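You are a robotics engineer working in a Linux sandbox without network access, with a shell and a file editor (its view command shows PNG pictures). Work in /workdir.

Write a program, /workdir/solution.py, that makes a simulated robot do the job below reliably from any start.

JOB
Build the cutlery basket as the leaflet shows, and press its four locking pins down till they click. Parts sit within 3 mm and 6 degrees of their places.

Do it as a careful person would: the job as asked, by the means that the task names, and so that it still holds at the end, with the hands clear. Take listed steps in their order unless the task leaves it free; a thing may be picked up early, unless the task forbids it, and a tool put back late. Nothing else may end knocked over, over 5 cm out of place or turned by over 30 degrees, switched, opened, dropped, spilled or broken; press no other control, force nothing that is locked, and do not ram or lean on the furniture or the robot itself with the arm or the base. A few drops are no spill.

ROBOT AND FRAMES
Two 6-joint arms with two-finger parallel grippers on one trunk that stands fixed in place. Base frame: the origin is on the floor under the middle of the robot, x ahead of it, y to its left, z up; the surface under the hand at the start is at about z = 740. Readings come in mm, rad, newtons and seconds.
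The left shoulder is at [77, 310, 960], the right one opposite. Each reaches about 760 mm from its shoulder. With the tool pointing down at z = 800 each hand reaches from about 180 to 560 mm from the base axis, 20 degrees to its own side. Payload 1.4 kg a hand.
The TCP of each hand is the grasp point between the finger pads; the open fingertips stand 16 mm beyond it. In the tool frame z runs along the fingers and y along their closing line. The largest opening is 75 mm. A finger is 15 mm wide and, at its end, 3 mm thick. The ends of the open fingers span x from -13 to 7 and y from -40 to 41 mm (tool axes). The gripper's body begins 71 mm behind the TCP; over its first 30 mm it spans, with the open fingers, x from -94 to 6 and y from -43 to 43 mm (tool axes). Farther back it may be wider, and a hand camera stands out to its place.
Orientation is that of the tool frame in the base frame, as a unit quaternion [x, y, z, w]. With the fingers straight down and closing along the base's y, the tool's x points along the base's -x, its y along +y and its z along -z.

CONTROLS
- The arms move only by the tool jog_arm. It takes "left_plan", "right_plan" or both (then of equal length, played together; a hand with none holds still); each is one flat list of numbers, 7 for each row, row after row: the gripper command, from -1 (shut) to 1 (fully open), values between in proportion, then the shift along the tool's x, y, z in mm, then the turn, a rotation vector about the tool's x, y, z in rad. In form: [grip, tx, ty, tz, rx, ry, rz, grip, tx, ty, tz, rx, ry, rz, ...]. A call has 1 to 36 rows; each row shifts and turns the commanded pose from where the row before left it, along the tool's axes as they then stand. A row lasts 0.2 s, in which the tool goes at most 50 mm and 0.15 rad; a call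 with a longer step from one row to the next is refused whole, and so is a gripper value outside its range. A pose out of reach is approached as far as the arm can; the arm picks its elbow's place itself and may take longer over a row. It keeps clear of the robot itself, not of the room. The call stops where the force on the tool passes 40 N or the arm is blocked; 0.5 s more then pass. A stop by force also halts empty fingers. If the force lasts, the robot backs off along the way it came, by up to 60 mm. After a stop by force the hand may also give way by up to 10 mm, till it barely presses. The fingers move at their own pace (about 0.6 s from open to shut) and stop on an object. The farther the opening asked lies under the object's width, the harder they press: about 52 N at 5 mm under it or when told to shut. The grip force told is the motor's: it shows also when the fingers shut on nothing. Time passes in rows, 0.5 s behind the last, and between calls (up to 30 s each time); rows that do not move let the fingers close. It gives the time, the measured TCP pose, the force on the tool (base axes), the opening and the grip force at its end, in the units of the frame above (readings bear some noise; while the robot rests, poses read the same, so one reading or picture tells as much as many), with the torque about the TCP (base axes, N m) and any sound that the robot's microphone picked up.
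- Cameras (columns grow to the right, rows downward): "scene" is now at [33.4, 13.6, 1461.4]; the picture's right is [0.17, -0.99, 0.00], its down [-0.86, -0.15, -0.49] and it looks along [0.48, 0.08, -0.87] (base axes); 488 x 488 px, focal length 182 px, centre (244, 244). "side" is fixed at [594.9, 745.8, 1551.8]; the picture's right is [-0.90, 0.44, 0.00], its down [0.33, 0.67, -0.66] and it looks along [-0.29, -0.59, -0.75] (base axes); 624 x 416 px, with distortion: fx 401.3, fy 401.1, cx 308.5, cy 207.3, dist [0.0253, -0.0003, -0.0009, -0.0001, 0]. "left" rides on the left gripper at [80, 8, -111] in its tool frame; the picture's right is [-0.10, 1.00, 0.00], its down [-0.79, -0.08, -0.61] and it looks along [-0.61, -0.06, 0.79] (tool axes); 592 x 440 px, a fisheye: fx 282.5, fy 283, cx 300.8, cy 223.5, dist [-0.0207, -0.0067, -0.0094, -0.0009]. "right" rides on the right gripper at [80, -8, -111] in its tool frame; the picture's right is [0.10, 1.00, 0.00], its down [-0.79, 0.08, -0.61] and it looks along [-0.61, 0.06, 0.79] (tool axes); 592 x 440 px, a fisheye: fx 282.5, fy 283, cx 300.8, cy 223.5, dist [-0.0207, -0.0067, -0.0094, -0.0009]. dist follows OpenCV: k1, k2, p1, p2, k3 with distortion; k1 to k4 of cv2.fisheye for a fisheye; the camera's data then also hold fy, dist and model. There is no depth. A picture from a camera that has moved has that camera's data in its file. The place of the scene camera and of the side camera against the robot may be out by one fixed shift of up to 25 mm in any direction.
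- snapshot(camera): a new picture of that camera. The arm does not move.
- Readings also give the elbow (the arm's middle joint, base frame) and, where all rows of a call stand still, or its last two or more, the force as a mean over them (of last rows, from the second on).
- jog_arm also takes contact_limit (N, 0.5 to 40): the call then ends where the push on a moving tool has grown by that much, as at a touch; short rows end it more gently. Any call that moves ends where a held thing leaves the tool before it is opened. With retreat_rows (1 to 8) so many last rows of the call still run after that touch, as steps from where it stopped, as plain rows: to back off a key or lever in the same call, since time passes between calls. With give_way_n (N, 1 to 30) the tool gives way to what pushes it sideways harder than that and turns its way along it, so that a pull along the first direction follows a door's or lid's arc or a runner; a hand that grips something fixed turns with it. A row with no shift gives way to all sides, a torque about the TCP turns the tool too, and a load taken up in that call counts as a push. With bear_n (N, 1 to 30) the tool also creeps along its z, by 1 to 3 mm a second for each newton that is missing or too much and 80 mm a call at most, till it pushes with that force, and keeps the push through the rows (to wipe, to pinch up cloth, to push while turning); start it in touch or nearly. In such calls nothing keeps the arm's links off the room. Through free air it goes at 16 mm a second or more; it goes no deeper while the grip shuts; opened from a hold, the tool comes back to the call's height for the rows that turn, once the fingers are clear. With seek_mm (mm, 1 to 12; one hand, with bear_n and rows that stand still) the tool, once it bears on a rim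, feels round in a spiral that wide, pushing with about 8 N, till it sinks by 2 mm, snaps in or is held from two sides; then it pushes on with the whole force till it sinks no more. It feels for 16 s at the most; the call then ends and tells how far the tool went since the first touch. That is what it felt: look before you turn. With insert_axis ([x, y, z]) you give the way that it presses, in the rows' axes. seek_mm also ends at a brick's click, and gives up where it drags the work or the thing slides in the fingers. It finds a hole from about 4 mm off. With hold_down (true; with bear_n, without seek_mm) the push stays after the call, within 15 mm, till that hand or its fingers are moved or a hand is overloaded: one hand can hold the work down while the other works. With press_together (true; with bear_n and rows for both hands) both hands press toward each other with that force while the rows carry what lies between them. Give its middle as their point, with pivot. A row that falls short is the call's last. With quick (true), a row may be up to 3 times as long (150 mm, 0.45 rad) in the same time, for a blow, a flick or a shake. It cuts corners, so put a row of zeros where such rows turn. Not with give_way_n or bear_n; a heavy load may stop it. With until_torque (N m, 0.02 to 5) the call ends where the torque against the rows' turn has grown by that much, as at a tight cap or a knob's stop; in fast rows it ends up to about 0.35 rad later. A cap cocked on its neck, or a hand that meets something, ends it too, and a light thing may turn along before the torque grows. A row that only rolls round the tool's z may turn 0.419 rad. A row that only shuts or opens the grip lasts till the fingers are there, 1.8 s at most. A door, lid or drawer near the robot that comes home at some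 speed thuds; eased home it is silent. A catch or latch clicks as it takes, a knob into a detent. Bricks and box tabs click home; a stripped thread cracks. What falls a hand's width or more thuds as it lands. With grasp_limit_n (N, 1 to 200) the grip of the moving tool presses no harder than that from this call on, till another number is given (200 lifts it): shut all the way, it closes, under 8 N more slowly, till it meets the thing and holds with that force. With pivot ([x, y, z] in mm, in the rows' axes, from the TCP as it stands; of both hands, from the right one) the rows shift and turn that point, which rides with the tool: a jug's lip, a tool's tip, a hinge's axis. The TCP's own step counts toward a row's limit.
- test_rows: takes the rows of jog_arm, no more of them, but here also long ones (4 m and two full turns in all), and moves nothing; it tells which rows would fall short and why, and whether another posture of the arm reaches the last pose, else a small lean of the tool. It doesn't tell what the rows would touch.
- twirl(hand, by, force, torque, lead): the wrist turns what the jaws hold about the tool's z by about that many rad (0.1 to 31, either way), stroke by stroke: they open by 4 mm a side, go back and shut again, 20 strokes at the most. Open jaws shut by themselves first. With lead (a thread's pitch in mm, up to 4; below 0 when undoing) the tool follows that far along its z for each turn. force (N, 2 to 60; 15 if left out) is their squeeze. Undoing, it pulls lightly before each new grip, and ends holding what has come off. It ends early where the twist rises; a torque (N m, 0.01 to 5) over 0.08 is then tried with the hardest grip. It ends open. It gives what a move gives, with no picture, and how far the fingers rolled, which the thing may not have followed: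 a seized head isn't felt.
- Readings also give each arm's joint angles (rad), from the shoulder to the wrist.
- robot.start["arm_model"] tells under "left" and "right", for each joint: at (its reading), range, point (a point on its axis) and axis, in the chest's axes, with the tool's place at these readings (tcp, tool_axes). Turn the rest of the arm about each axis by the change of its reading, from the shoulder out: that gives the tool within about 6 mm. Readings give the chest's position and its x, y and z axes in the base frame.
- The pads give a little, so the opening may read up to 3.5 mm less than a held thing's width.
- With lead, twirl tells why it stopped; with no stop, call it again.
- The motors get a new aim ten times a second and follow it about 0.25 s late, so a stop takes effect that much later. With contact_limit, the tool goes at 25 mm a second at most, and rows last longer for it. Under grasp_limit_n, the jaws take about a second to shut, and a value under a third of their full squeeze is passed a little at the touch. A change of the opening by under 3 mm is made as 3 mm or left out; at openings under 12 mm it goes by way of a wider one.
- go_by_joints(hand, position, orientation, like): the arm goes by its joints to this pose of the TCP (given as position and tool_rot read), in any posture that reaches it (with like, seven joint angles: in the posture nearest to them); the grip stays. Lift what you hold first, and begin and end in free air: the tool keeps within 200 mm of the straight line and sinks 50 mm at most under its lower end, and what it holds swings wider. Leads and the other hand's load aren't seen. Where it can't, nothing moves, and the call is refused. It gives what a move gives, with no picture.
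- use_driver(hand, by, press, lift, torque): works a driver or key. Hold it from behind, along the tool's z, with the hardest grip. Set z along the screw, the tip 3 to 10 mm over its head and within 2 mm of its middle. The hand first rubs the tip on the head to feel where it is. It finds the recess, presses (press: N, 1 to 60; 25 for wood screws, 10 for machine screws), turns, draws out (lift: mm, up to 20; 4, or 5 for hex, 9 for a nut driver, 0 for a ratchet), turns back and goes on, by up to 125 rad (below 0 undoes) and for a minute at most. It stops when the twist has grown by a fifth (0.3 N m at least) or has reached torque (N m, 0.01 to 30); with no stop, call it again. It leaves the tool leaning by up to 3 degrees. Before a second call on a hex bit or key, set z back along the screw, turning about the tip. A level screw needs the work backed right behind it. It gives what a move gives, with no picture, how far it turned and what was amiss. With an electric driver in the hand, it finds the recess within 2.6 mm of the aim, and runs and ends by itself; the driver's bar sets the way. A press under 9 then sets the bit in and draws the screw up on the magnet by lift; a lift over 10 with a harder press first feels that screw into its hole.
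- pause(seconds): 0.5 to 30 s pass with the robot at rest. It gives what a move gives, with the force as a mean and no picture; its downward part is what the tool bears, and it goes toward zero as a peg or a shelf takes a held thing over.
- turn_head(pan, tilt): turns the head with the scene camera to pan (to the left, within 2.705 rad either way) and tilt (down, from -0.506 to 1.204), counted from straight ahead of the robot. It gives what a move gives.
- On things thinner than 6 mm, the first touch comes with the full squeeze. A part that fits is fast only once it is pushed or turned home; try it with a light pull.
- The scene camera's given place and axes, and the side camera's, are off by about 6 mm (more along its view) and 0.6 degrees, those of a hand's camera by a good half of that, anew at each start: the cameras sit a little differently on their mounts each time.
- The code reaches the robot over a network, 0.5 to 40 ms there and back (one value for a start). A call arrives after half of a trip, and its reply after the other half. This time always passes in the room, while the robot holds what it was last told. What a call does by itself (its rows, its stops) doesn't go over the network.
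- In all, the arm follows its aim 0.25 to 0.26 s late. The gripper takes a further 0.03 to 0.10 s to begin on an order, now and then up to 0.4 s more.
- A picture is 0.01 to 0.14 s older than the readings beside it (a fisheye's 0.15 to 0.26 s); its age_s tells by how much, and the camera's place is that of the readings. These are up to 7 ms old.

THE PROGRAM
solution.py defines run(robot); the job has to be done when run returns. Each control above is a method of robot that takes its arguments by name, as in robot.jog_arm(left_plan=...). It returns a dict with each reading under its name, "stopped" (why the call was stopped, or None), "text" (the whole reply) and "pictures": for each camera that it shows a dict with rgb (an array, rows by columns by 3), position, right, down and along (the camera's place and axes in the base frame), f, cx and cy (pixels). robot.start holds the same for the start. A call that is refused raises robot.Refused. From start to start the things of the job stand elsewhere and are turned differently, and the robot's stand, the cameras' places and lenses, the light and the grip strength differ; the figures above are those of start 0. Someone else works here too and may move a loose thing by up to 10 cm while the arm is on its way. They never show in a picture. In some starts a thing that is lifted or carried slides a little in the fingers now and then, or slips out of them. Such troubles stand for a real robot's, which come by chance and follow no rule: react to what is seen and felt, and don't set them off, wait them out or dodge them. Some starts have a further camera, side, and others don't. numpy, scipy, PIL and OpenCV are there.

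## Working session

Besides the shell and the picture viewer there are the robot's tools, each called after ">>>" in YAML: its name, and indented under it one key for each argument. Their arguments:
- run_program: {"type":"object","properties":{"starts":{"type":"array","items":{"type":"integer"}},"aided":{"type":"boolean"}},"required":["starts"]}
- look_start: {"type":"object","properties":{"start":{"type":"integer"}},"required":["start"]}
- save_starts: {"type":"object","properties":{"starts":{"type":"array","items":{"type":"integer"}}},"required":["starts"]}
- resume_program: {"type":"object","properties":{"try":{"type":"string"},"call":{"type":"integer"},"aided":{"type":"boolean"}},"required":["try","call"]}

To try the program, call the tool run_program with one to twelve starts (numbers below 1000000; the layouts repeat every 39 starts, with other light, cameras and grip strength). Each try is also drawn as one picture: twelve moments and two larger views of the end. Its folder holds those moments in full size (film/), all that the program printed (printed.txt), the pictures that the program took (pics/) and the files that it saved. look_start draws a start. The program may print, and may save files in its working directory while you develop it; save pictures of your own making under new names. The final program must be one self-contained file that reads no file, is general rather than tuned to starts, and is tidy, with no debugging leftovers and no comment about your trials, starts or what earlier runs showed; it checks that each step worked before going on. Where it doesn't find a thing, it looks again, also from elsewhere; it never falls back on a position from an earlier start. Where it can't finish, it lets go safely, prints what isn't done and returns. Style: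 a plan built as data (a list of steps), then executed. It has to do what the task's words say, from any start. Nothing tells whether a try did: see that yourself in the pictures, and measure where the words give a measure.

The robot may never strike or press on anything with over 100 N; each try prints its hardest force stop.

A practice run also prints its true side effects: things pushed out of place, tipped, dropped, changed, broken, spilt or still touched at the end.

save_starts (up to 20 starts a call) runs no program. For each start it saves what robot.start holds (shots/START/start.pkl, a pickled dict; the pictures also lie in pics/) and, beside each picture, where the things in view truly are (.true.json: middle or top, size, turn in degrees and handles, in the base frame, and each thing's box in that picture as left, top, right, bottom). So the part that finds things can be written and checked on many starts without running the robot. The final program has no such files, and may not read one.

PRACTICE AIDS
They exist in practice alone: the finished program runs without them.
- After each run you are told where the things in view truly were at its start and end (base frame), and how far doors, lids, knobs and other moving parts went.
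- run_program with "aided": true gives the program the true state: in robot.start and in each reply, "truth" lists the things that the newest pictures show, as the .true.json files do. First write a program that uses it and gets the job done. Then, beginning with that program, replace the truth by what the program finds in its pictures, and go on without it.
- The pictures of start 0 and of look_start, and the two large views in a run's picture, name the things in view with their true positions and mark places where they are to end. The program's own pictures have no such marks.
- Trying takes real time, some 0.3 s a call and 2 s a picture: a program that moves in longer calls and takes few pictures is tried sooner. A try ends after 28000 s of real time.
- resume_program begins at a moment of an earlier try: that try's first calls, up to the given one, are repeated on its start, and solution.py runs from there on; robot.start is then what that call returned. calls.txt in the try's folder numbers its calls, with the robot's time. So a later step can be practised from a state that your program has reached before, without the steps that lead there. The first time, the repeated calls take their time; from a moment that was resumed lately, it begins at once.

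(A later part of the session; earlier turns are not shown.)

>>> run_program:
  starts: [130,169,133,134,135,136,137,139,141,142,144,145]
  aided: true

```text
start 130: the program ran to its end; ended at 1280 s after 757 calls; force stops 0; side effects: none; picture: runs/033_start130/film.png
truly, at the start (base frame, mm): cutlery basket middle [378.0, 70.0, 775.0], turned 176.0 degrees; long divider middle [321.0, 325.0, 782.0], turned -2.0 degrees; long divider middle [320.0, 280.0, 782.0], turned -2.0 degrees; short divider middle [326.0, 460.0, 782.0], turned -2.0 degrees; short divider middle [324.0, 415.0, 782.0], turned -2.0 degrees; short divider middle [323.0, 370.0, 782.0], turned -2.0 degrees; top rail middle [335.0, -240.0, 751.0], turned 0.0 degrees; corner post middle [260.0, -213.0, 784.0], turned -90.0 degrees; corner post middle [310.0, -213.0, 784.0], turned -90.0 degrees; corner post middle [353.0, -96.0, 775.0], turned -148.0 degrees; corner post middle [420.0, -72.0, 751.0], turned -149.0 degrees; locking pin middle [261.0, -269.0, 797.0], turned -90.0 degrees; locking pin middle [310.0, -269.0, 797.0], turned -90.0 degrees; locking pin middle [360.0, -269.0, 797.0], turned -90.0 degrees; locking pin middle [411.0, -267.0, 797.0], turned -90.0 degrees; rail tray middle [335.0, -240.0, 762.0], turned -90.0 degrees
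truly, at the end (base frame, mm): cutlery basket middle [377.0, 45.0, 775.0], turned 175.0 degrees; long divider middle [380.0, 78.0, 783.0], turned -5.0 degrees; long divider middle [373.0, 12.0, 783.0], turned -5.0 degrees; short divider middle [310.0, 51.0, 783.0], turned -95.0 degrees; short divider middle [376.0, 45.0, 783.0], turned -95.0 degrees; short divider middle [443.0, 39.0, 783.0], turned 85.0 degrees; top rail middle [377.0, 44.0, 862.0], turned -6.0 degrees; corner post middle [511.0, 123.0, 832.0], turned -26.0 degrees; corner post middle [242.0, -34.0, 832.0], turned -79.0 degrees; corner post middle [260.0, 147.0, 832.0], turned -94.0 degrees; corner post middle [494.0, -58.0, 832.0], turned -118.0 degrees; locking pin middle [511.0, 123.0, 835.0], turned -35.0 degrees; locking pin middle [243.0, -34.0, 835.0], turned -50.0 degrees; locking pin middle [260.0, 147.0, 835.0], turned -50.0 degrees; locking pin middle [493.0, -58.0, 835.0], turned -80.0 degrees; divider tray middle [330.0, 305.0, 752.0], turned -95.0 degrees
Setback: the long divider isn't where it was
The basket is built and its four pins are locked.
1279.9 291 2563

start 169: the program ran to its end; ended at 1187 s after 681 calls; force stops 0; side effects: none; picture: runs/033_start169/film.png
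truly, at the start (base frame, mm): cutlery basket middle [378.0, 70.0, 775.0], turned 176.0 degrees; long divider middle [321.0, 325.0, 782.0], turned -2.0 degrees; long divider middle [320.0, 280.0, 782.0], turned -2.0 degrees; short divider middle [326.0, 460.0, 782.0], turned -2.0 degrees; short divider middle [324.0, 415.0, 782.0], turned -2.0 degrees; short divider middle [323.0, 370.0, 782.0], turned -2.0 degrees; top rail middle [335.0, -240.0, 751.0], turned 0.0 degrees; corner post middle [260.0, -213.0, 784.0], turned -90.0 degrees; corner post middle [310.0, -213.0, 784.0], turned -90.0 degrees; corner post middle [353.0, -96.0, 775.0], turned -148.0 degrees; corner post middle [420.0, -72.0, 751.0], turned -149.0 degrees; locking pin middle [261.0, -269.0, 797.0], turned -90.0 degrees; locking pin middle [310.0, -269.0, 797.0], turned -90.0 degrees; locking pin middle [360.0, -269.0, 797.0], turned -90.0 degrees; locking pin middle [411.0, -267.0, 797.0], turned -90.0 degrees; rail tray middle [335.0, -240.0, 762.0], turned -90.0 degrees
truly, at the end (base frame, mm): cutlery basket middle [377.0, 63.0, 775.0], turned 175.0 degrees; long divider middle [380.0, 96.0, 783.0], turned -5.0 degrees; long divider middle [374.0, 30.0, 783.0], turned -5.0 degrees; short divider middle [443.0, 57.0, 783.0], turned -95.0 degrees; short divider middle [376.0, 63.0, 783.0], turned -95.0 degrees; short divider middle [310.0, 69.0, 783.0], turned -95.0 degrees; top rail middle [378.0, 63.0, 862.0], turned -5.0 degrees; corner post middle [510.0, 142.0, 832.0], turned -27.0 degrees; corner post middle [494.0, -39.0, 832.0], turned -135.0 degrees; corner post middle [260.0, 165.0, 832.0], turned -124.0 degrees; corner post middle [243.0, -17.0, 832.0], turned -71.0 degrees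; locking pin middle [510.0, 142.0, 835.0], turned -33.0 degrees; locking pin middle [243.0, -17.0, 835.0], turned -50.0 degrees; locking pin middle [259.0, 165.0, 835.0], turned -50.0 degrees; locking pin middle [494.0, -39.0, 835.0], turned -80.0 degrees; divider tray middle [324.0, 309.0, 752.0], turned -95.0 degrees
Setback: the long divider isn't where it was
Setback: the short divider isn't where it was
The basket is built and its four pins are locked.
1187.1 251 2322

start 133: the program ran to its end; ended at 1310 s after 717 calls; force stops 0; side effects: none; picture: runs/033_start133/film.png
truly, at the start (base frame, mm): cutlery basket middle [484.0, -115.0, 775.0], turned 157.0 degrees; long divider middle [509.0, 166.0, 782.0], turned 1.0 degrees; long divider middle [510.0, 121.0, 782.0], turned 1.0 degrees; short divider middle [506.0, 301.0, 782.0], turned 1.0 degrees; short divider middle [507.0, 256.0, 782.0], turned 1.0 degrees; short divider middle [508.0, 211.0, 782.0], turned 1.0 degrees; top rail middle [494.0, -476.0, 751.0], turned 3.0 degrees; corner post middle [418.0, -453.0, 784.0], turned -87.0 degrees; corner post middle [421.0, -308.0, 751.0], turned -3.0 degrees; corner post middle [461.0, -297.0, 775.0], turned -92.0 degrees; corner post middle [568.0, -446.0, 784.0], turned -87.0 degrees; locking pin middle [421.0, -508.0, 797.0], turned -87.0 degrees; locking pin middle [471.0, -506.0, 797.0], turned -87.0 degrees; locking pin middle [520.0, -503.0, 797.0], turned -87.0 degrees; locking pin middle [572.0, -500.0, 797.0], turned -87.0 degrees; divider tray middle [508.0, 211.0, 752.0], turned -89.0 degrees
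truly, at the end (base frame, mm): cutlery basket middle [423.0, -86.0, 775.0], turned -90.0 degrees; long divider middle [455.0, -86.0, 783.0], turned -90.0 degrees; long divider middle [389.0, -86.0, 783.0], turned 90.0 degrees; short divider middle [422.0, -18.0, 783.0], turned 0.0 degrees; short divider middle [422.0, -85.0, 783.0], turned 0.0 degrees; short divider middle [422.0, -152.0, 783.0], turned 0.0 degrees; top rail middle [422.0, -86.0, 862.0], turned 90.0 degrees; corner post middle [513.0, -211.0, 832.0], turned -116.0 degrees; corner post middle [332.0, 40.0, 832.0], turned -97.0 degrees; corner post middle [513.0, 40.0, 832.0], turned -22.0 degrees; corner post middle [332.0, -213.0, 832.0], turned -107.0 degrees; locking pin middle [514.0, -212.0, 835.0], turned -45.0 degrees; locking pin middle [331.0, 40.0, 835.0], turned -15.0 degrees; locking pin middle [514.0, 40.0, 835.0], turned -30.0 degrees; locking pin middle [332.0, -212.0, 835.0], turned -45.0 degrees; rail tray middle [494.0, -476.0, 762.0], turned -87.0 degrees
Setback: the left arm was stopped in row 10 (left hand): the held thing left the tool; the commanded pose is now the measured one
The basket is built and its four pins are locked.
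1310.2 257 2512

start 134: the program ran to its end; ended at 1083 s after 637 calls; force stops 0; side effects: none; picture: runs/033_start134/film.png
truly, at the start (base frame, mm): cutlery basket middle [405.0, -125.0, 775.0], turned -90.0 degrees; long divider middle [373.0, 124.0, 782.0], turned 1.0 degrees; long divider middle [373.0, 79.0, 782.0], turned 1.0 degrees; short divider middle [371.0, 259.0, 782.0], turned 1.0 degrees; short divider middle [372.0, 214.0, 782.0], turned 1.0 degrees; short divider middle [372.0, 169.0, 782.0], turned 1.0 degrees; top rail middle [382.0, -446.0, 751.0], turned 4.0 degrees; corner post middle [305.0, -425.0, 784.0], turned -86.0 degrees; corner post middle [355.0, -421.0, 784.0], turned -86.0 degrees; corner post middle [502.0, -283.0, 782.0], turned 48.0 degrees; corner post middle [454.0, -413.0, 784.0], turned -86.0 degrees; locking pin middle [310.0, -480.0, 797.0], turned -86.0 degrees; locking pin middle [359.0, -476.0, 797.0], turned -86.0 degrees; locking pin middle [409.0, -472.0, 797.0], turned -86.0 degrees; locking pin middle [460.0, -467.0, 797.0], turned -86.0 degrees; divider tray middle [372.0, 169.0, 752.0], turned -89.0 degrees
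truly, at the end (base frame, mm): cutlery basket middle [371.0, -92.0, 775.0], turned 180.0 degrees; long divider middle [371.0, -124.0, 783.0], turned 0.0 degrees; long divider middle [371.0, -58.0, 783.0], turned 0.0 degrees; short divider middle [304.0, -91.0, 783.0], turned -90.0 degrees; short divider middle [371.0, -91.0, 783.0], turned -90.0 degrees; short divider middle [438.0, -92.0, 783.0], turned -90.0 degrees; top rail middle [370.0, -92.0, 862.0], turned 0.0 degrees; corner post middle [244.0, -182.0, 832.0], turned -86.0 degrees; corner post middle [245.0, 0.0, 832.0], turned -59.0 degrees; corner post middle [497.0, -2.0, 832.0], turned -98.0 degrees; corner post middle [496.0, -184.0, 832.0], turned -136.0 degrees; locking pin middle [244.0, -182.0, 835.0], turned 0.0 degrees; locking pin middle [496.0, -184.0, 836.0], turned -45.0 degrees; locking pin middle [245.0, 0.0, 835.0], turned 14.0 degrees; locking pin middle [497.0, -2.0, 835.0], turned -31.0 degrees; rail tray middle [382.0, -446.0, 762.0], turned -86.0 degrees
Setback: the fingers don't get round the long divider
The basket is built and its four pins are locked.
1083.5 232 2171

start 135: the program ran to its end; ended at 1350 s after 767 calls; force stops 0; side effects: none; picture: runs/033_start135/film.png
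truly, at the start (base frame, mm): cutlery basket middle [565.0, -124.0, 775.0], turned 87.0 degrees; long divider middle [494.0, 165.0, 782.0], turned 3.0 degrees; long divider middle [496.0, 120.0, 782.0], turned 3.0 degrees; short divider middle [487.0, 300.0, 782.0], turned 3.0 degrees; short divider middle [489.0, 255.0, 782.0], turned 3.0 degrees; short divider middle [492.0, 210.0, 782.0], turned 3.0 degrees; top rail middle [491.0, -468.0, 751.0], turned 9.0 degrees; corner post middle [413.0, -453.0, 784.0], turned -81.0 degrees; corner post middle [687.0, -395.0, 759.0], turned -149.0 degrees; corner post middle [676.0, -319.0, 751.0], turned -66.0 degrees; corner post middle [561.0, -430.0, 784.0], turned -81.0 degrees; locking pin middle [422.0, -508.0, 797.0], turned -81.0 degrees; locking pin middle [471.0, -500.0, 797.0], turned -81.0 degrees; locking pin middle [520.0, -492.0, 797.0], turned -81.0 degrees; locking pin middle [571.0, -483.0, 797.0], turned -81.0 degrees; divider tray middle [492.0, 210.0, 752.0], turned -87.0 degrees
truly, at the end (base frame, mm): cutlery basket middle [408.0, -94.0, 775.0], turned 90.0 degrees; long divider middle [441.0, -94.0, 783.0], turned -90.0 degrees; long divider middle [375.0, -94.0, 783.0], turned -90.0 degrees; short divider middle [408.0, -27.0, 783.0], turned 0.0 degrees; short divider middle [408.0, -94.0, 783.0], turned 0.0 degrees; short divider middle [408.0, -161.0, 783.0], turned 0.0 degrees; top rail middle [408.0, -95.0, 862.0], turned 90.0 degrees; corner post middle [498.0, -221.0, 832.0], turned -82.0 degrees; corner post middle [499.0, 31.0, 832.0], turned -145.0 degrees; corner post middle [318.0, 32.0, 832.0], turned -9.0 degrees; corner post middle [316.0, -220.0, 832.0], turned -30.0 degrees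; locking pin middle [498.0, -221.0, 835.0], turned -45.0 degrees; locking pin middle [318.0, 32.0, 835.0], turned -16.0 degrees; locking pin middle [500.0, 31.0, 835.0], turned -16.0 degrees; locking pin middle [316.0, -220.0, 835.0], turned -46.0 degrees; rail tray middle [491.0, -468.0, 762.0], turned -81.0 degrees
The basket is built and its four pins are locked.
1350.4 299 2698

start 136: the program ran to its end; ended at 1104 s after 633 calls; force stops 0; side effects: none; picture: runs/033_start136/film.png
truly, at the start (base frame, mm): cutlery basket middle [387.0, 89.0, 775.0], turned -174.0 degrees; long divider middle [328.0, 358.0, 782.0], turned 1.0 degrees; long divider middle [329.0, 313.0, 782.0], turned 1.0 degrees; short divider middle [326.0, 493.0, 782.0], turned 1.0 degrees; short divider middle [327.0, 448.0, 782.0], turned 1.0 degrees; short divider middle [328.0, 403.0, 782.0], turned 1.0 degrees; top rail middle [318.0, -266.0, 751.0], turned 2.0 degrees; corner post middle [241.0, -243.0, 784.0], turned -88.0 degrees; corner post middle [498.0, -167.0, 775.0], turned -169.0 degrees; corner post middle [512.0, -228.0, 775.0], turned 28.0 degrees; corner post middle [450.0, -78.0, 775.0], turned -134.0 degrees; locking pin middle [244.0, -295.0, 797.0], turned -87.0 degrees; locking pin middle [295.0, -296.0, 797.0], turned -88.0 degrees; locking pin middle [344.0, -294.0, 797.0], turned -88.0 degrees; locking pin middle [394.0, -290.0, 797.0], turned -87.0 degrees; rail tray middle [318.0, -266.0, 762.0], turned -88.0 degrees
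truly, at the end (base frame, mm): cutlery basket middle [387.0, 89.0, 775.0], turned -174.0 degrees; long divider middle [384.0, 122.0, 783.0], turned 6.0 degrees; long divider middle [390.0, 56.0, 783.0], turned 6.0 degrees; short divider middle [454.0, 96.0, 783.0], turned -84.0 degrees; short divider middle [320.0, 82.0, 783.0], turned -84.0 degrees; short divider middle [387.0, 88.0, 783.0], turned -84.0 degrees; top rail middle [388.0, 89.0, 862.0], turned 6.0 degrees; corner post middle [253.0, 167.0, 832.0], turned -158.0 degrees; corner post middle [504.0, 192.0, 832.0], turned -89.0 degrees; corner post middle [271.0, -14.0, 832.0], turned 73.0 degrees; corner post middle [522.0, 10.0, 832.0], turned 1.0 degrees; locking pin middle [504.0, 192.0, 835.0], turned -9.0 degrees; locking pin middle [253.0, 167.0, 835.0], turned -69.0 degrees; locking pin middle [271.0, -14.0, 835.0], turned -39.0 degrees; locking pin middle [522.0, 10.0, 835.0], turned -40.0 degrees; divider tray middle [328.0, 403.0, 752.0], turned -89.0 degrees
Setback: the right arm was stopped in row 3 (right hand): the arm was blocked; the commanded pose is now the measured one
The basket is built and its four pins are locked.
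1104.1 225 2167

start 137: the program ran to its end; ended at 1138 s after 658 calls; force stops 0; side effects: none; picture: runs/033_start137/film.png
truly, at the start (base frame, mm): cutlery basket middle [404.0, -81.0, 775.0], turned -95.0 degrees; long divider middle [356.0, 222.0, 782.0], turned 4.0 degrees; long divider middle [359.0, 177.0, 782.0], turned 4.0 degrees; short divider middle [347.0, 357.0, 782.0], turned 4.0 degrees; short divider middle [350.0, 312.0, 782.0], turned 4.0 degrees; short divider middle [353.0, 267.0, 782.0], turned 4.0 degrees; top rail middle [323.0, -386.0, 751.0], turned -2.0 degrees; corner post middle [248.0, -357.0, 784.0], turned -92.0 degrees; corner post middle [298.0, -358.0, 784.0], turned -92.0 degrees; corner post middle [537.0, -387.0, 751.0], turned 89.0 degrees; corner post middle [509.0, -291.0, 775.0], turned -166.0 degrees; locking pin middle [248.0, -413.0, 797.0], turned -92.0 degrees; locking pin middle [297.0, -414.0, 797.0], turned -92.0 degrees; locking pin middle [347.0, -415.0, 797.0], turned -92.0 degrees; locking pin middle [398.0, -415.0, 797.0], turned -92.0 degrees; rail tray middle [323.0, -386.0, 762.0], turned -92.0 degrees
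truly, at the end (base frame, mm): cutlery basket middle [335.0, -38.0, 775.0], turned -90.0 degrees; long divider middle [302.0, -38.0, 783.0], turned -90.0 degrees; long divider middle [368.0, -38.0, 783.0], turned -90.0 degrees; short divider middle [334.0, -105.0, 783.0], turned 0.0 degrees; short divider middle [335.0, -38.0, 783.0], turned 0.0 degrees; short divider middle [336.0, 29.0, 783.0], turned 0.0 degrees; top rail middle [335.0, -38.0, 862.0], turned 90.0 degrees; corner post middle [243.0, -164.0, 832.0], turned -106.0 degrees; corner post middle [426.0, -164.0, 832.0], turned -104.0 degrees; corner post middle [244.0, 88.0, 832.0], turned 99.0 degrees; corner post middle [427.0, 87.0, 832.0], turned 44.0 degrees; locking pin middle [244.0, 88.0, 835.0], turned 30.0 degrees; locking pin middle [244.0, -164.0, 835.0], turned -15.0 degrees; locking pin middle [426.0, -165.0, 835.0], turned -45.0 degrees; locking pin middle [426.0, 88.0, 835.0], turned -30.0 degrees; rail tray middle [323.0, -386.0, 762.0], turned -92.0 degrees
The basket is built and its four pins are locked.
1137.5 240 2222

start 139: the program ran to its end; ended at 1179 s after 645 calls; force stops 0; side effects: none; picture: runs/033_start139/film.png
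truly, at the start (base frame, mm): cutlery basket middle [438.0, -66.0, 775.0], turned 16.0 degrees; long divider middle [425.0, 239.0, 782.0], turned 1.0 degrees; long divider middle [426.0, 194.0, 782.0], turned 1.0 degrees; short divider middle [422.0, 374.0, 782.0], turned 1.0 degrees; short divider middle [423.0, 329.0, 782.0], turned 1.0 degrees; short divider middle [424.0, 284.0, 782.0], turned 1.0 degrees; top rail middle [435.0, -390.0, 751.0], turned 0.0 degrees; corner post middle [360.0, -363.0, 784.0], turned -90.0 degrees; corner post middle [410.0, -363.0, 784.0], turned -90.0 degrees; corner post middle [437.0, -219.0, 751.0], turned 0.0 degrees; corner post middle [516.0, -219.0, 751.0], turned 12.0 degrees; locking pin middle [360.0, -419.0, 797.0], turned -90.0 degrees; locking pin middle [410.0, -419.0, 797.0], turned -90.0 degrees; locking pin middle [460.0, -419.0, 797.0], turned -90.0 degrees; locking pin middle [511.0, -417.0, 797.0], turned -90.0 degrees; divider tray middle [424.0, 284.0, 752.0], turned -89.0 degrees
truly, at the end (base frame, mm): 
The basket is built and its four pins are locked.
1179.1 231 2299

start 141: the program ran to its end; ended at 1204 s after 673 calls; force stops 0; side effects: none; picture: runs/033_start141/film.png
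truly, at the start (base frame, mm): cutlery basket middle [464.0, -16.0, 775.0], turned 95.0 degrees; long divider middle [442.0, 287.0, 782.0], turned -1.0 degrees; long divider middle [441.0, 242.0, 782.0], turned -1.0 degrees; short divider middle [445.0, 421.0, 782.0], turned -1.0 degrees; short divider middle [444.0, 376.0, 782.0], turned -1.0 degrees; short divider middle [443.0, 331.0, 782.0], turned -1.0 degrees; top rail middle [435.0, -340.0, 751.0], turned 0.0 degrees; corner post middle [266.0, -304.0, 786.0], turned 66.0 degrees; corner post middle [396.0, -185.0, 781.0], turned 74.0 degrees; corner post middle [460.0, -313.0, 784.0], turned -90.0 degrees; corner post middle [641.0, -325.0, 751.0], turned 86.0 degrees; locking pin middle [360.0, -369.0, 797.0], turned -90.0 degrees; locking pin middle [410.0, -369.0, 797.0], turned -90.0 degrees; locking pin middle [460.0, -369.0, 797.0], turned -90.0 degrees; locking pin middle [511.0, -367.0, 797.0], turned -90.0 degrees; divider tray middle [443.0, 331.0, 752.0], turned -91.0 degrees
truly, at the end (base frame, mm): cutlery basket middle [364.0, -16.0, 775.0], turned 90.0 degrees; long divider middle [396.0, -16.0, 783.0], turned -90.0 degrees; long divider middle [330.0, -16.0, 783.0], turned -90.0 degrees; short divider middle [363.0, -83.0, 783.0], turned 0.0 degrees; short divider middle [364.0, -16.0, 783.0], turned 0.0 degrees; short divider middle [363.0, 51.0, 783.0], turned 0.0 degrees; top rail middle [363.0, -16.0, 862.0], turned 90.0 degrees; corner post middle [273.0, -143.0, 832.0], turned 52.0 degrees; corner post middle [272.0, 110.0, 832.0], turned -99.0 degrees; corner post middle [455.0, 110.0, 832.0], turned -23.0 degrees; corner post middle [455.0, -142.0, 832.0], turned 158.0 degrees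; locking pin middle [273.0, -142.0, 835.0], turned -30.0 degrees; locking pin middle [455.0, -142.0, 835.0], turned -60.0 degrees; locking pin middle [273.0, 110.0, 835.0], turned 0.0 degrees; locking pin middle [455.0, 110.0, 835.0], turned -33.0 degrees; rail tray middle [435.0, -340.0, 762.0], turned -90.0 degrees
The basket is built and its four pins are locked.
1204.2 242 2405

start 142: the program ran to its end; ended at 1182 s after 666 calls; force stops 0; side effects: none; picture: runs/033_start142/film.png
truly, at the start (base frame, mm): cutlery basket middle [464.0, -55.0, 775.0], turned 18.0 degrees; long divider middle [468.0, 213.0, 782.0], turned -1.0 degrees; long divider middle [468.0, 168.0, 782.0], turned -1.0 degrees; short divider middle [469.0, 348.0, 782.0], turned -1.0 degrees; short divider middle [469.0, 303.0, 782.0], turned -1.0 degrees; short divider middle [469.0, 258.0, 782.0], turned -1.0 degrees; top rail middle [473.0, -402.0, 751.0], turned 4.0 degrees; corner post middle [397.0, -380.0, 784.0], turned -86.0 degrees; corner post middle [447.0, -377.0, 784.0], turned -86.0 degrees; corner post middle [560.0, -225.0, 751.0], turned 12.0 degrees; corner post middle [442.0, -234.0, 751.0], turned -152.0 degrees; locking pin middle [401.0, -436.0, 797.0], turned -86.0 degrees; locking pin middle [451.0, -432.0, 797.0], turned -86.0 degrees; locking pin middle [500.0, -429.0, 797.0], turned -86.0 degrees; locking pin middle [552.0, -424.0, 797.0], turned -86.0 degrees; divider tray middle [469.0, 258.0, 752.0], turned -91.0 degrees
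truly, at the end (base frame, mm): cutlery basket middle [394.0, -49.0, 775.0], turned 90.0 degrees; long divider middle [427.0, -49.0, 783.0], turned -90.0 degrees; long divider middle [361.0, -49.0, 783.0], turned -90.0 degrees; short divider middle [394.0, -49.0, 783.0], turned 0.0 degrees; short divider middle [394.0, -116.0, 783.0], turned 0.0 degrees; short divider middle [394.0, 18.0, 783.0], turned 0.0 degrees; top rail middle [394.0, -49.0, 862.0], turned 90.0 degrees; corner post middle [303.0, 77.0, 832.0], turned -91.0 degrees; corner post middle [485.0, -175.0, 832.0], turned -73.0 degrees; corner post middle [303.0, -175.0, 832.0], turned 82.0 degrees; corner post middle [485.0, 77.0, 832.0], turned 112.0 degrees; locking pin middle [485.0, -175.0, 835.0], turned -45.0 degrees; locking pin middle [304.0, 77.0, 835.0], turned 15.0 degrees; locking pin middle [303.0, -175.0, 835.0], turned -15.0 degrees; locking pin middle [486.0, 77.0, 836.0], turned -30.0 degrees; rail tray middle [473.0, -402.0, 762.0], turned -86.0 degrees
Setback: the basket isn't where it was
The basket is built and its four pins are locked.
1182.4 242 2419

start 144: the program ran to its end; ended at 1131 s after 661 calls; force stops 0; side effects: none; picture: runs/033_start144/film.png
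truly, at the start (base frame, mm): cutlery basket middle [462.0, 34.0, 775.0], turned 7.0 degrees; long divider middle [495.0, 318.0, 782.0], turned -1.0 degrees; long divider middle [495.0, 273.0, 782.0], turned -1.0 degrees; short divider middle [496.0, 453.0, 782.0], turned -1.0 degrees; short divider middle [496.0, 408.0, 782.0], turned -1.0 degrees; short divider middle [495.0, 363.0, 782.0], turned -1.0 degrees; top rail middle [491.0, -293.0, 751.0], turned 10.0 degrees; corner post middle [412.0, -281.0, 784.0], turned -80.0 degrees; corner post middle [426.0, -156.0, 775.0], turned -19.0 degrees; corner post middle [510.0, -262.0, 784.0], turned -80.0 degrees; corner post middle [560.0, -253.0, 784.0], turned -80.0 degrees; locking pin middle [423.0, -335.0, 797.0], turned -80.0 degrees; locking pin middle [472.0, -326.0, 797.0], turned -80.0 degrees; locking pin middle [521.0, -317.0, 797.0], turned -80.0 degrees; locking pin middle [571.0, -306.0, 797.0], turned -80.0 degrees; divider tray middle [495.0, 363.0, 752.0], turned -91.0 degrees
truly, at the end (base frame, mm): cutlery basket middle [408.0, 5.0, 775.0], turned -90.0 degrees; long divider middle [374.0, 6.0, 783.0], turned -90.0 degrees; long divider middle [440.0, 5.0, 783.0], turned -90.0 degrees; short divider middle [408.0, -61.0, 783.0], turned 0.0 degrees; short divider middle [407.0, 6.0, 783.0], turned 0.0 degrees; short divider middle [407.0, 72.0, 783.0], turned 0.0 degrees; top rail middle [408.0, 5.0, 862.0], turned 90.0 degrees; corner post middle [316.0, 131.0, 832.0], turned -98.0 degrees; corner post middle [499.0, -120.0, 832.0], turned -46.0 degrees; corner post middle [499.0, 131.0, 832.0], turned -23.0 degrees; corner post middle [316.0, -121.0, 832.0], turned -119.0 degrees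; locking pin middle [317.0, -121.0, 835.0], turned -30.0 degrees; locking pin middle [499.0, -121.0, 835.0], turned -55.0 degrees; locking pin middle [499.0, 131.0, 835.0], turned -30.0 degrees; locking pin middle [317.0, 131.0, 835.0], turned 0.0 degrees; divider tray middle [495.0, 363.0, 752.0], turned -91.0 degrees
Setback: the right arm was stopped in row 4 (right hand): the arm was blocked; the commanded pose is now the measured one
Setback: the right arm was stopped in row 7 (right hand): the held thing left the tool; the commanded pose is now the measured one
The basket is built and its four pins are locked.
1130.8 241 2257

start 145: the program ran to its end; ended at 1203 s after 683 calls; force stops 0; side effects: none; picture: runs/033_start145/film.png
truly, at the start (base frame, mm): cutlery basket middle [509.0, -43.0, 775.0], turned -84.0 degrees; long divider middle [480.0, 276.0, 782.0], turned -12.0 degrees; long divider middle [471.0, 232.0, 782.0], turned -12.0 degrees; short divider middle [507.0, 408.0, 782.0], turned -12.0 degrees; short divider middle [498.0, 364.0, 782.0], turned -12.0 degrees; short divider middle [489.0, 320.0, 782.0], turned -12.0 degrees; top rail middle [492.0, -360.0, 751.0], turned -4.0 degrees; corner post middle [420.0, -328.0, 784.0], turned -94.0 degrees; corner post middle [328.0, -174.0, 751.0], turned -175.0 degrees; corner post middle [657.0, -427.0, 786.0], turned 52.0 degrees; corner post middle [569.0, -339.0, 784.0], turned -94.0 degrees; locking pin middle [416.0, -384.0, 797.0], turned -94.0 degrees; locking pin middle [466.0, -387.0, 797.0], turned -94.0 degrees; locking pin middle [515.0, -391.0, 797.0], turned -94.0 degrees; locking pin middle [567.0, -393.0, 797.0], turned -94.0 degrees; divider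 tray middle [489.0, 320.0, 752.0], turned -102.0 degrees
truly, at the end (base frame, mm): cutlery basket middle [392.0, 1.0, 775.0], turned -90.0 degrees; long divider middle [359.0, 1.0, 783.0], turned -90.0 degrees; long divider middle [425.0, 1.0, 783.0], turned -90.0 degrees; short divider middle [392.0, -66.0, 783.0], turned 0.0 degrees; short divider middle [392.0, 1.0, 783.0], turned 0.0 degrees; short divider middle [392.0, 68.0, 783.0], turned 0.0 degrees; top rail middle [392.0, 1.0, 862.0], turned 90.0 degrees; corner post middle [484.0, -125.0, 832.0], turned -142.0 degrees; corner post middle [301.0, 127.0, 832.0], turned 173.0 degrees; corner post middle [483.0, 127.0, 832.0], turned 70.0 degrees; corner post middle [301.0, -125.0, 832.0], turned -122.0 degrees; locking pin middle [483.0, -125.0, 835.0], turned -60.0 degrees; locking pin middle [301.0, 127.0, 835.0], turned 0.0 degrees; locking pin middle [483.0, 127.0, 835.0], turned -30.0 degrees; locking pin middle [302.0, -125.0, 835.0], turned -60.0 degrees; rail tray middle [493.0, -360.0, 762.0], turned -94.0 degrees
The basket is built and its four pins are locked.
1203.4 252 2517
```

```bash
cd /workdir; cat dev/build.sh; dev/build.sh; wc -l solution.py; python3 -m py_compile solution.py && echo ok; grep -n "truth\|pickle\|open(\|imwrite\|debug" solution.py | head -20; diff -rq src old/src_b12
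```

```text
#!/bin/bash
cd /workdir; cat src/[a-z]_*.py > dev/sol.py; cp dev/sol.py solution.py; for f in "$@"; do cat $f >> solution.py; done
2676 solution.py
ok
741:    """What is known of an arm: its readings, and how far the truth lies from them."""
```

```bash
cd /workdir; ls runs | tail -14; ls runs/033_start139; grep -c "heard: snap" runs/033_start139/printed.txt; tail -5 runs/033_start139/printed.txt | cut -c1-230
```

```text
032_start131
032_start132
033_start130
033_start133
033_start134
033_start135
033_start136
033_start137
033_start139
033_start141
033_start142
033_start144
033_start145
033_start169
calls.txt
film
film.png
log.txt
pics
printed.txt
solution.py
v001.jpg
v002.jpg
v003.jpg
v004.jpg
v005.jpg
v006.jpg
v007.jpg
v008.jpg
v009.jpg
v010.jpg
v011.jpg
v012.jpg
v013.jpg
v014.jpg
v015.jpg
v016.jpg
v017.jpg
v018.jpg
v019.jpg
v020.jpg
v021.jpg
v022.jpg
v023.jpg
v024.jpg
v025.jpg
v026.jpg
v027.jpg
v028.jpg
v029.jpg
v030.jpg
v031.jpg
v032.jpg
v033.jpg
v034.jpg
v035.jpg
v036.jpg
v037.jpg
v038.jpg
v039.jpg
v040.jpg
v041.jpg
v042.jpg
v043.jpg
v044.jpg
v045.jpg
v046.jpg
v047.jpg
v048.jpg
v049.jpg
v050.jpg
v051.jpg
v052.jpg
v053.jpg
v054.jpg
v055.jpg
v056.jpg
v057.jpg
v058.jpg
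v059.jpg
v060.jpg
v061.jpg
v062.jpg
v063.jpg
v064.jpg
v065.jpg
v066.jpg
v067.jpg
v068.jpg
v069.jpg
v070.jpg
v071.jpg
v072.jpg
v073.jpg
v074.jpg
v075.jpg
v076.jpg
v077.jpg
v078.jpg
v079.jpg
v080.jpg
v081.jpg
v082.jpg
v083.jpg
v084.jpg
v085.jpg
v086.jpg
v087.jpg
v088.jpg
v089.jpg
v090.jpg
v091.jpg
v092.jpg
v093.jpg
v094.jpg
v095.jpg
v096.jpg
v097.jpg
v098.jpg
v099.jpg
v100.jpg
v101.jpg
v102.jpg
v103.jpg
v104.jpg
v105.jpg
v106.jpg
v107.jpg
v108.jpg
v109.jpg
v110.jpg
v111.jpg
v112.jpg
v113.jpg
v114.jpg
v115.jpg
v116.jpg
v117.jpg
v118.jpg
v119.jpg
v120.jpg
v121.jpg
v122.jpg
v123.jpg
v124.jpg
v125.jpg
v126.jpg
v127.jpg
v128.jpg
v129.jpg
v130.jpg
v131.jpg
v132.jpg
v133.jpg
v134.jpg
v135.jpg
v136.jpg
v137.jpg
v138.jpg
v139.jpg
v140.jpg
v141.jpg
v142.jpg
v143.jpg
v144.jpg
v145.jpg
v146.jpg
v147.jpg
v148.jpg
v149.jpg
v150.jpg
v151.jpg
v152.jpg
v153.jpg
v154.jpg
v155.jpg
v156.jpg
v157.jpg
v158.jpg
v159.jpg
v160.jpg
v161.jpg
v162.jpg
v163.jpg
v164.jpg
v165.jpg
v166.jpg
v167.jpg
v168.jpg
v169.jpg
v170.jpg
v171.jpg
v172.jpg
v173.jpg
v174.jpg
v175.jpg
v176.jpg
v177.jpg
v178.jpg
v179.jpg
v180.jpg
v181.jpg
v182.jpg
v183.jpg
v184.jpg
v185.jpg
v186.jpg
v187.jpg
v188.jpg
v189.jpg
v190.jpg
v191.jpg
v192.jpg
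v193.jpg
v194.jpg
v195.jpg
v196.jpg
v197.jpg
v198.jpg
v199.jpg
v200.jpg
v201.jpg
v202.jpg
v203.jpg
v204.jpg
v205.jpg
v206.jpg
v207.jpg
v208.jpg
v209.jpg
v210.jpg
v211.jpg
v212.jpg
v213.jpg
v214.jpg
v215.jpg
v216.jpg
v217.jpg
v218.jpg
v219.jpg
v220.jpg
v221.jpg
v222.jpg
v223.jpg
v224.jpg
v225.jpg
v226.jpg
v227.jpg
v228.jpg
v229.jpg
v230.jpg
v231.jpg
0
The basket is built and its four pins are locked.
1179.1 231 2299
```

View /workdir/runs/033_start139/film.png

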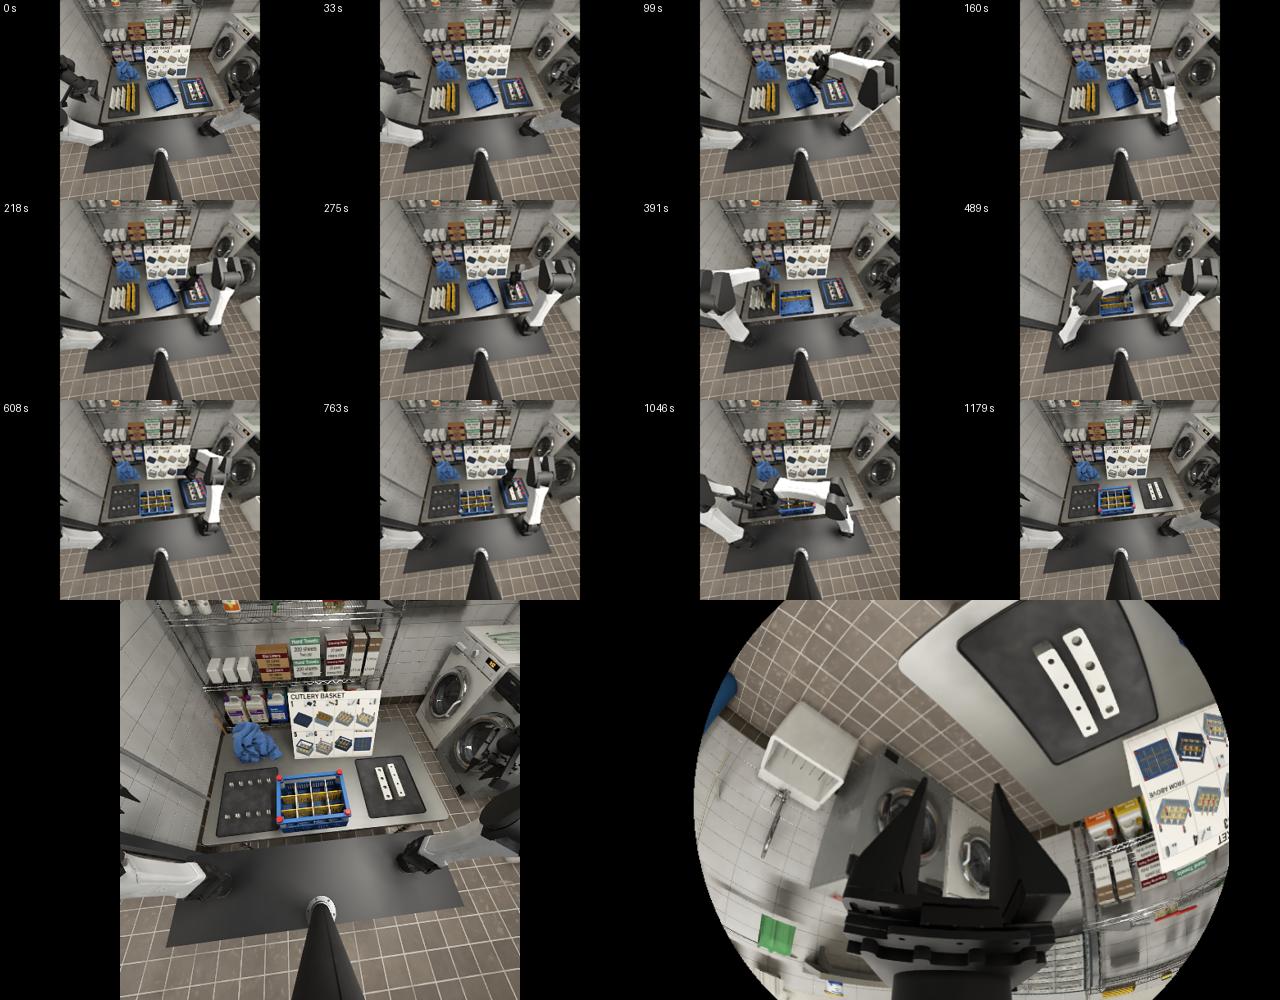

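```bash
cd /workdir; grep -c "snap" runs/033_start139/log.txt; grep "snap" runs/033_start139/log.txt | cut -c1-200 | head; sed -n 1,60p solution.py; tail -60 solution.py
```

```text
4
[1073|592]   TEXT heard: snap
[1100|607]   TEXT heard: snap
[1125|620]   TEXT heard: snap
[1150|634]   TEXT heard: snap
"""Builds the cutlery basket: dividers, corner posts, top rail and locking pins.

The arms' readings are only roughly true, so everything is measured with the hand
cameras.  A Kalman filter holds the poses of all things, of the parts in the fingers and
the errors of both arms, and fits the things' edges to every picture.  Lengths are in mm.
"""
import contextlib
import itertools
from dataclasses import dataclass

import cv2
import numpy as np
from scipy.spatial.transform import Rotation

TABLE = 740.0
X, Y, Z = np.eye(3)
DEG = np.pi / 180


class Trouble(Exception):
    """A step did not work out."""


# ---------------------------------------------------------------- poses

def rot(vector):
    vector = np.array(vector, float)
    return Rotation.from_rotvec(vector.reshape(-1, 3)).as_matrix().reshape(vector.shape + (3,))


def rotvec(matrix):
    return Rotation.from_matrix(np.array(matrix)).as_rotvec()


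def frame(axes=np.eye(3), origin=(0, 0, 0)):
    axes, origin = np.asarray(axes, float), np.asarray(origin, float)
    pose = np.zeros(np.broadcast_shapes(axes.shape[:-2], origin.shape[:-1]) + (4, 4))
    pose[..., :3, :3], pose[..., :3, 3], pose[..., 3, 3] = axes, origin, 1
    return pose


def at(x=0.0, y=0.0, z=0.0, yaw=0.0):
    return frame(rot(Z * yaw), (x, y, z))


def turned(vector):
    return frame(rot(vector))


def moved(pose, step):
    return frame(origin=step) @ pose


def inverse(pose):
    return np.linalg.inv(pose)


def apply(pose, points):
    return np.asarray(points, float) @ np.swapaxes(pose[..., :3, :3], -1, -2) + (
        pose[..., None, :3, 3] if pose.ndim > 2 else pose[:3, 3])
            arm.reset_aim()
        if self.setbacks > 1:
            self.world.mistrust()
        for thing in self.world.things:
            if thing.lost:
                self.find_again(thing)
        for arm in self.arms:
            for thing in self.held(arm):
                self.deliver(arm.errand, arm.errand.seat if self.setbacks < 3 else thing.haunts[0])

    def attempt(self, step, *arguments):
        """Tries a step till it has worked; tells whether it has."""
        for self.setbacks in range(MOST_TRIES):
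            try:
                self.world.daring = min(self.setbacks, 3)
                if self.setbacks:
                    self.recover()
                step(self, *arguments)
                return True
            except (Trouble, self.robot.Refused) as trouble:
                print(f"Setback: {trouble}")
        return False

    def give_up(self):
        """Lowers what a hand still holds till it rests, lets go and withdraws."""
        for arm in self.arms:
            for thing in self.held(arm):
                for _ in range(60):
                    goal = moved(arm.tool(), -8 * Z)
                    arm.slide(goal)
                    if norm(arm.miss(goal, FINGERTIP)) > 5:
                        break
                self.world.hand_over(thing, None, np.zeros(6))
                arm.grip(40)
                arm.rise(50)
        self.withdraw()


PARTS = (("long divider", 2), ("short divider", 3), ("post", 4), ("rail", 1), ("pin", 4))
PLAN = [
    ("find the basket, the trays and their parts", Job.survey),
    ("find the posts", Job.count_posts),
    *((f"rack post {count} if it is easy to take", Job.gather_posts, count, COST_LIMITS[:2]) for count in range(1, 5)),
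    ("bring the basket within reach", Job.bring_basket),
    *((f"rack post {count}", Job.gather_posts, count, COST_LIMITS) for count in range(1, 5)),
    *((f"fit {kind} {count} of {total}", Job.install, kind, count) for kind, total in PARTS for count in range(1, total + 1)),
    *((f"press pin {count} of 4 till it clicks", Job.lock_pins, count) for count in range(1, 5)),
    ("check the basket", Job.inspect),
    ("take the hands away", Job.withdraw),
]


def run(robot):
    job = Job(robot)
    for done, (_, *step) in enumerate(PLAN):
        if not job.attempt(*step):
            print("Not done: " + "; ".join(text for text, *_ in PLAN[done:]))
            job.attempt(Job.give_up)
            return
    print("The basket is built and its four pins are locked.")
```

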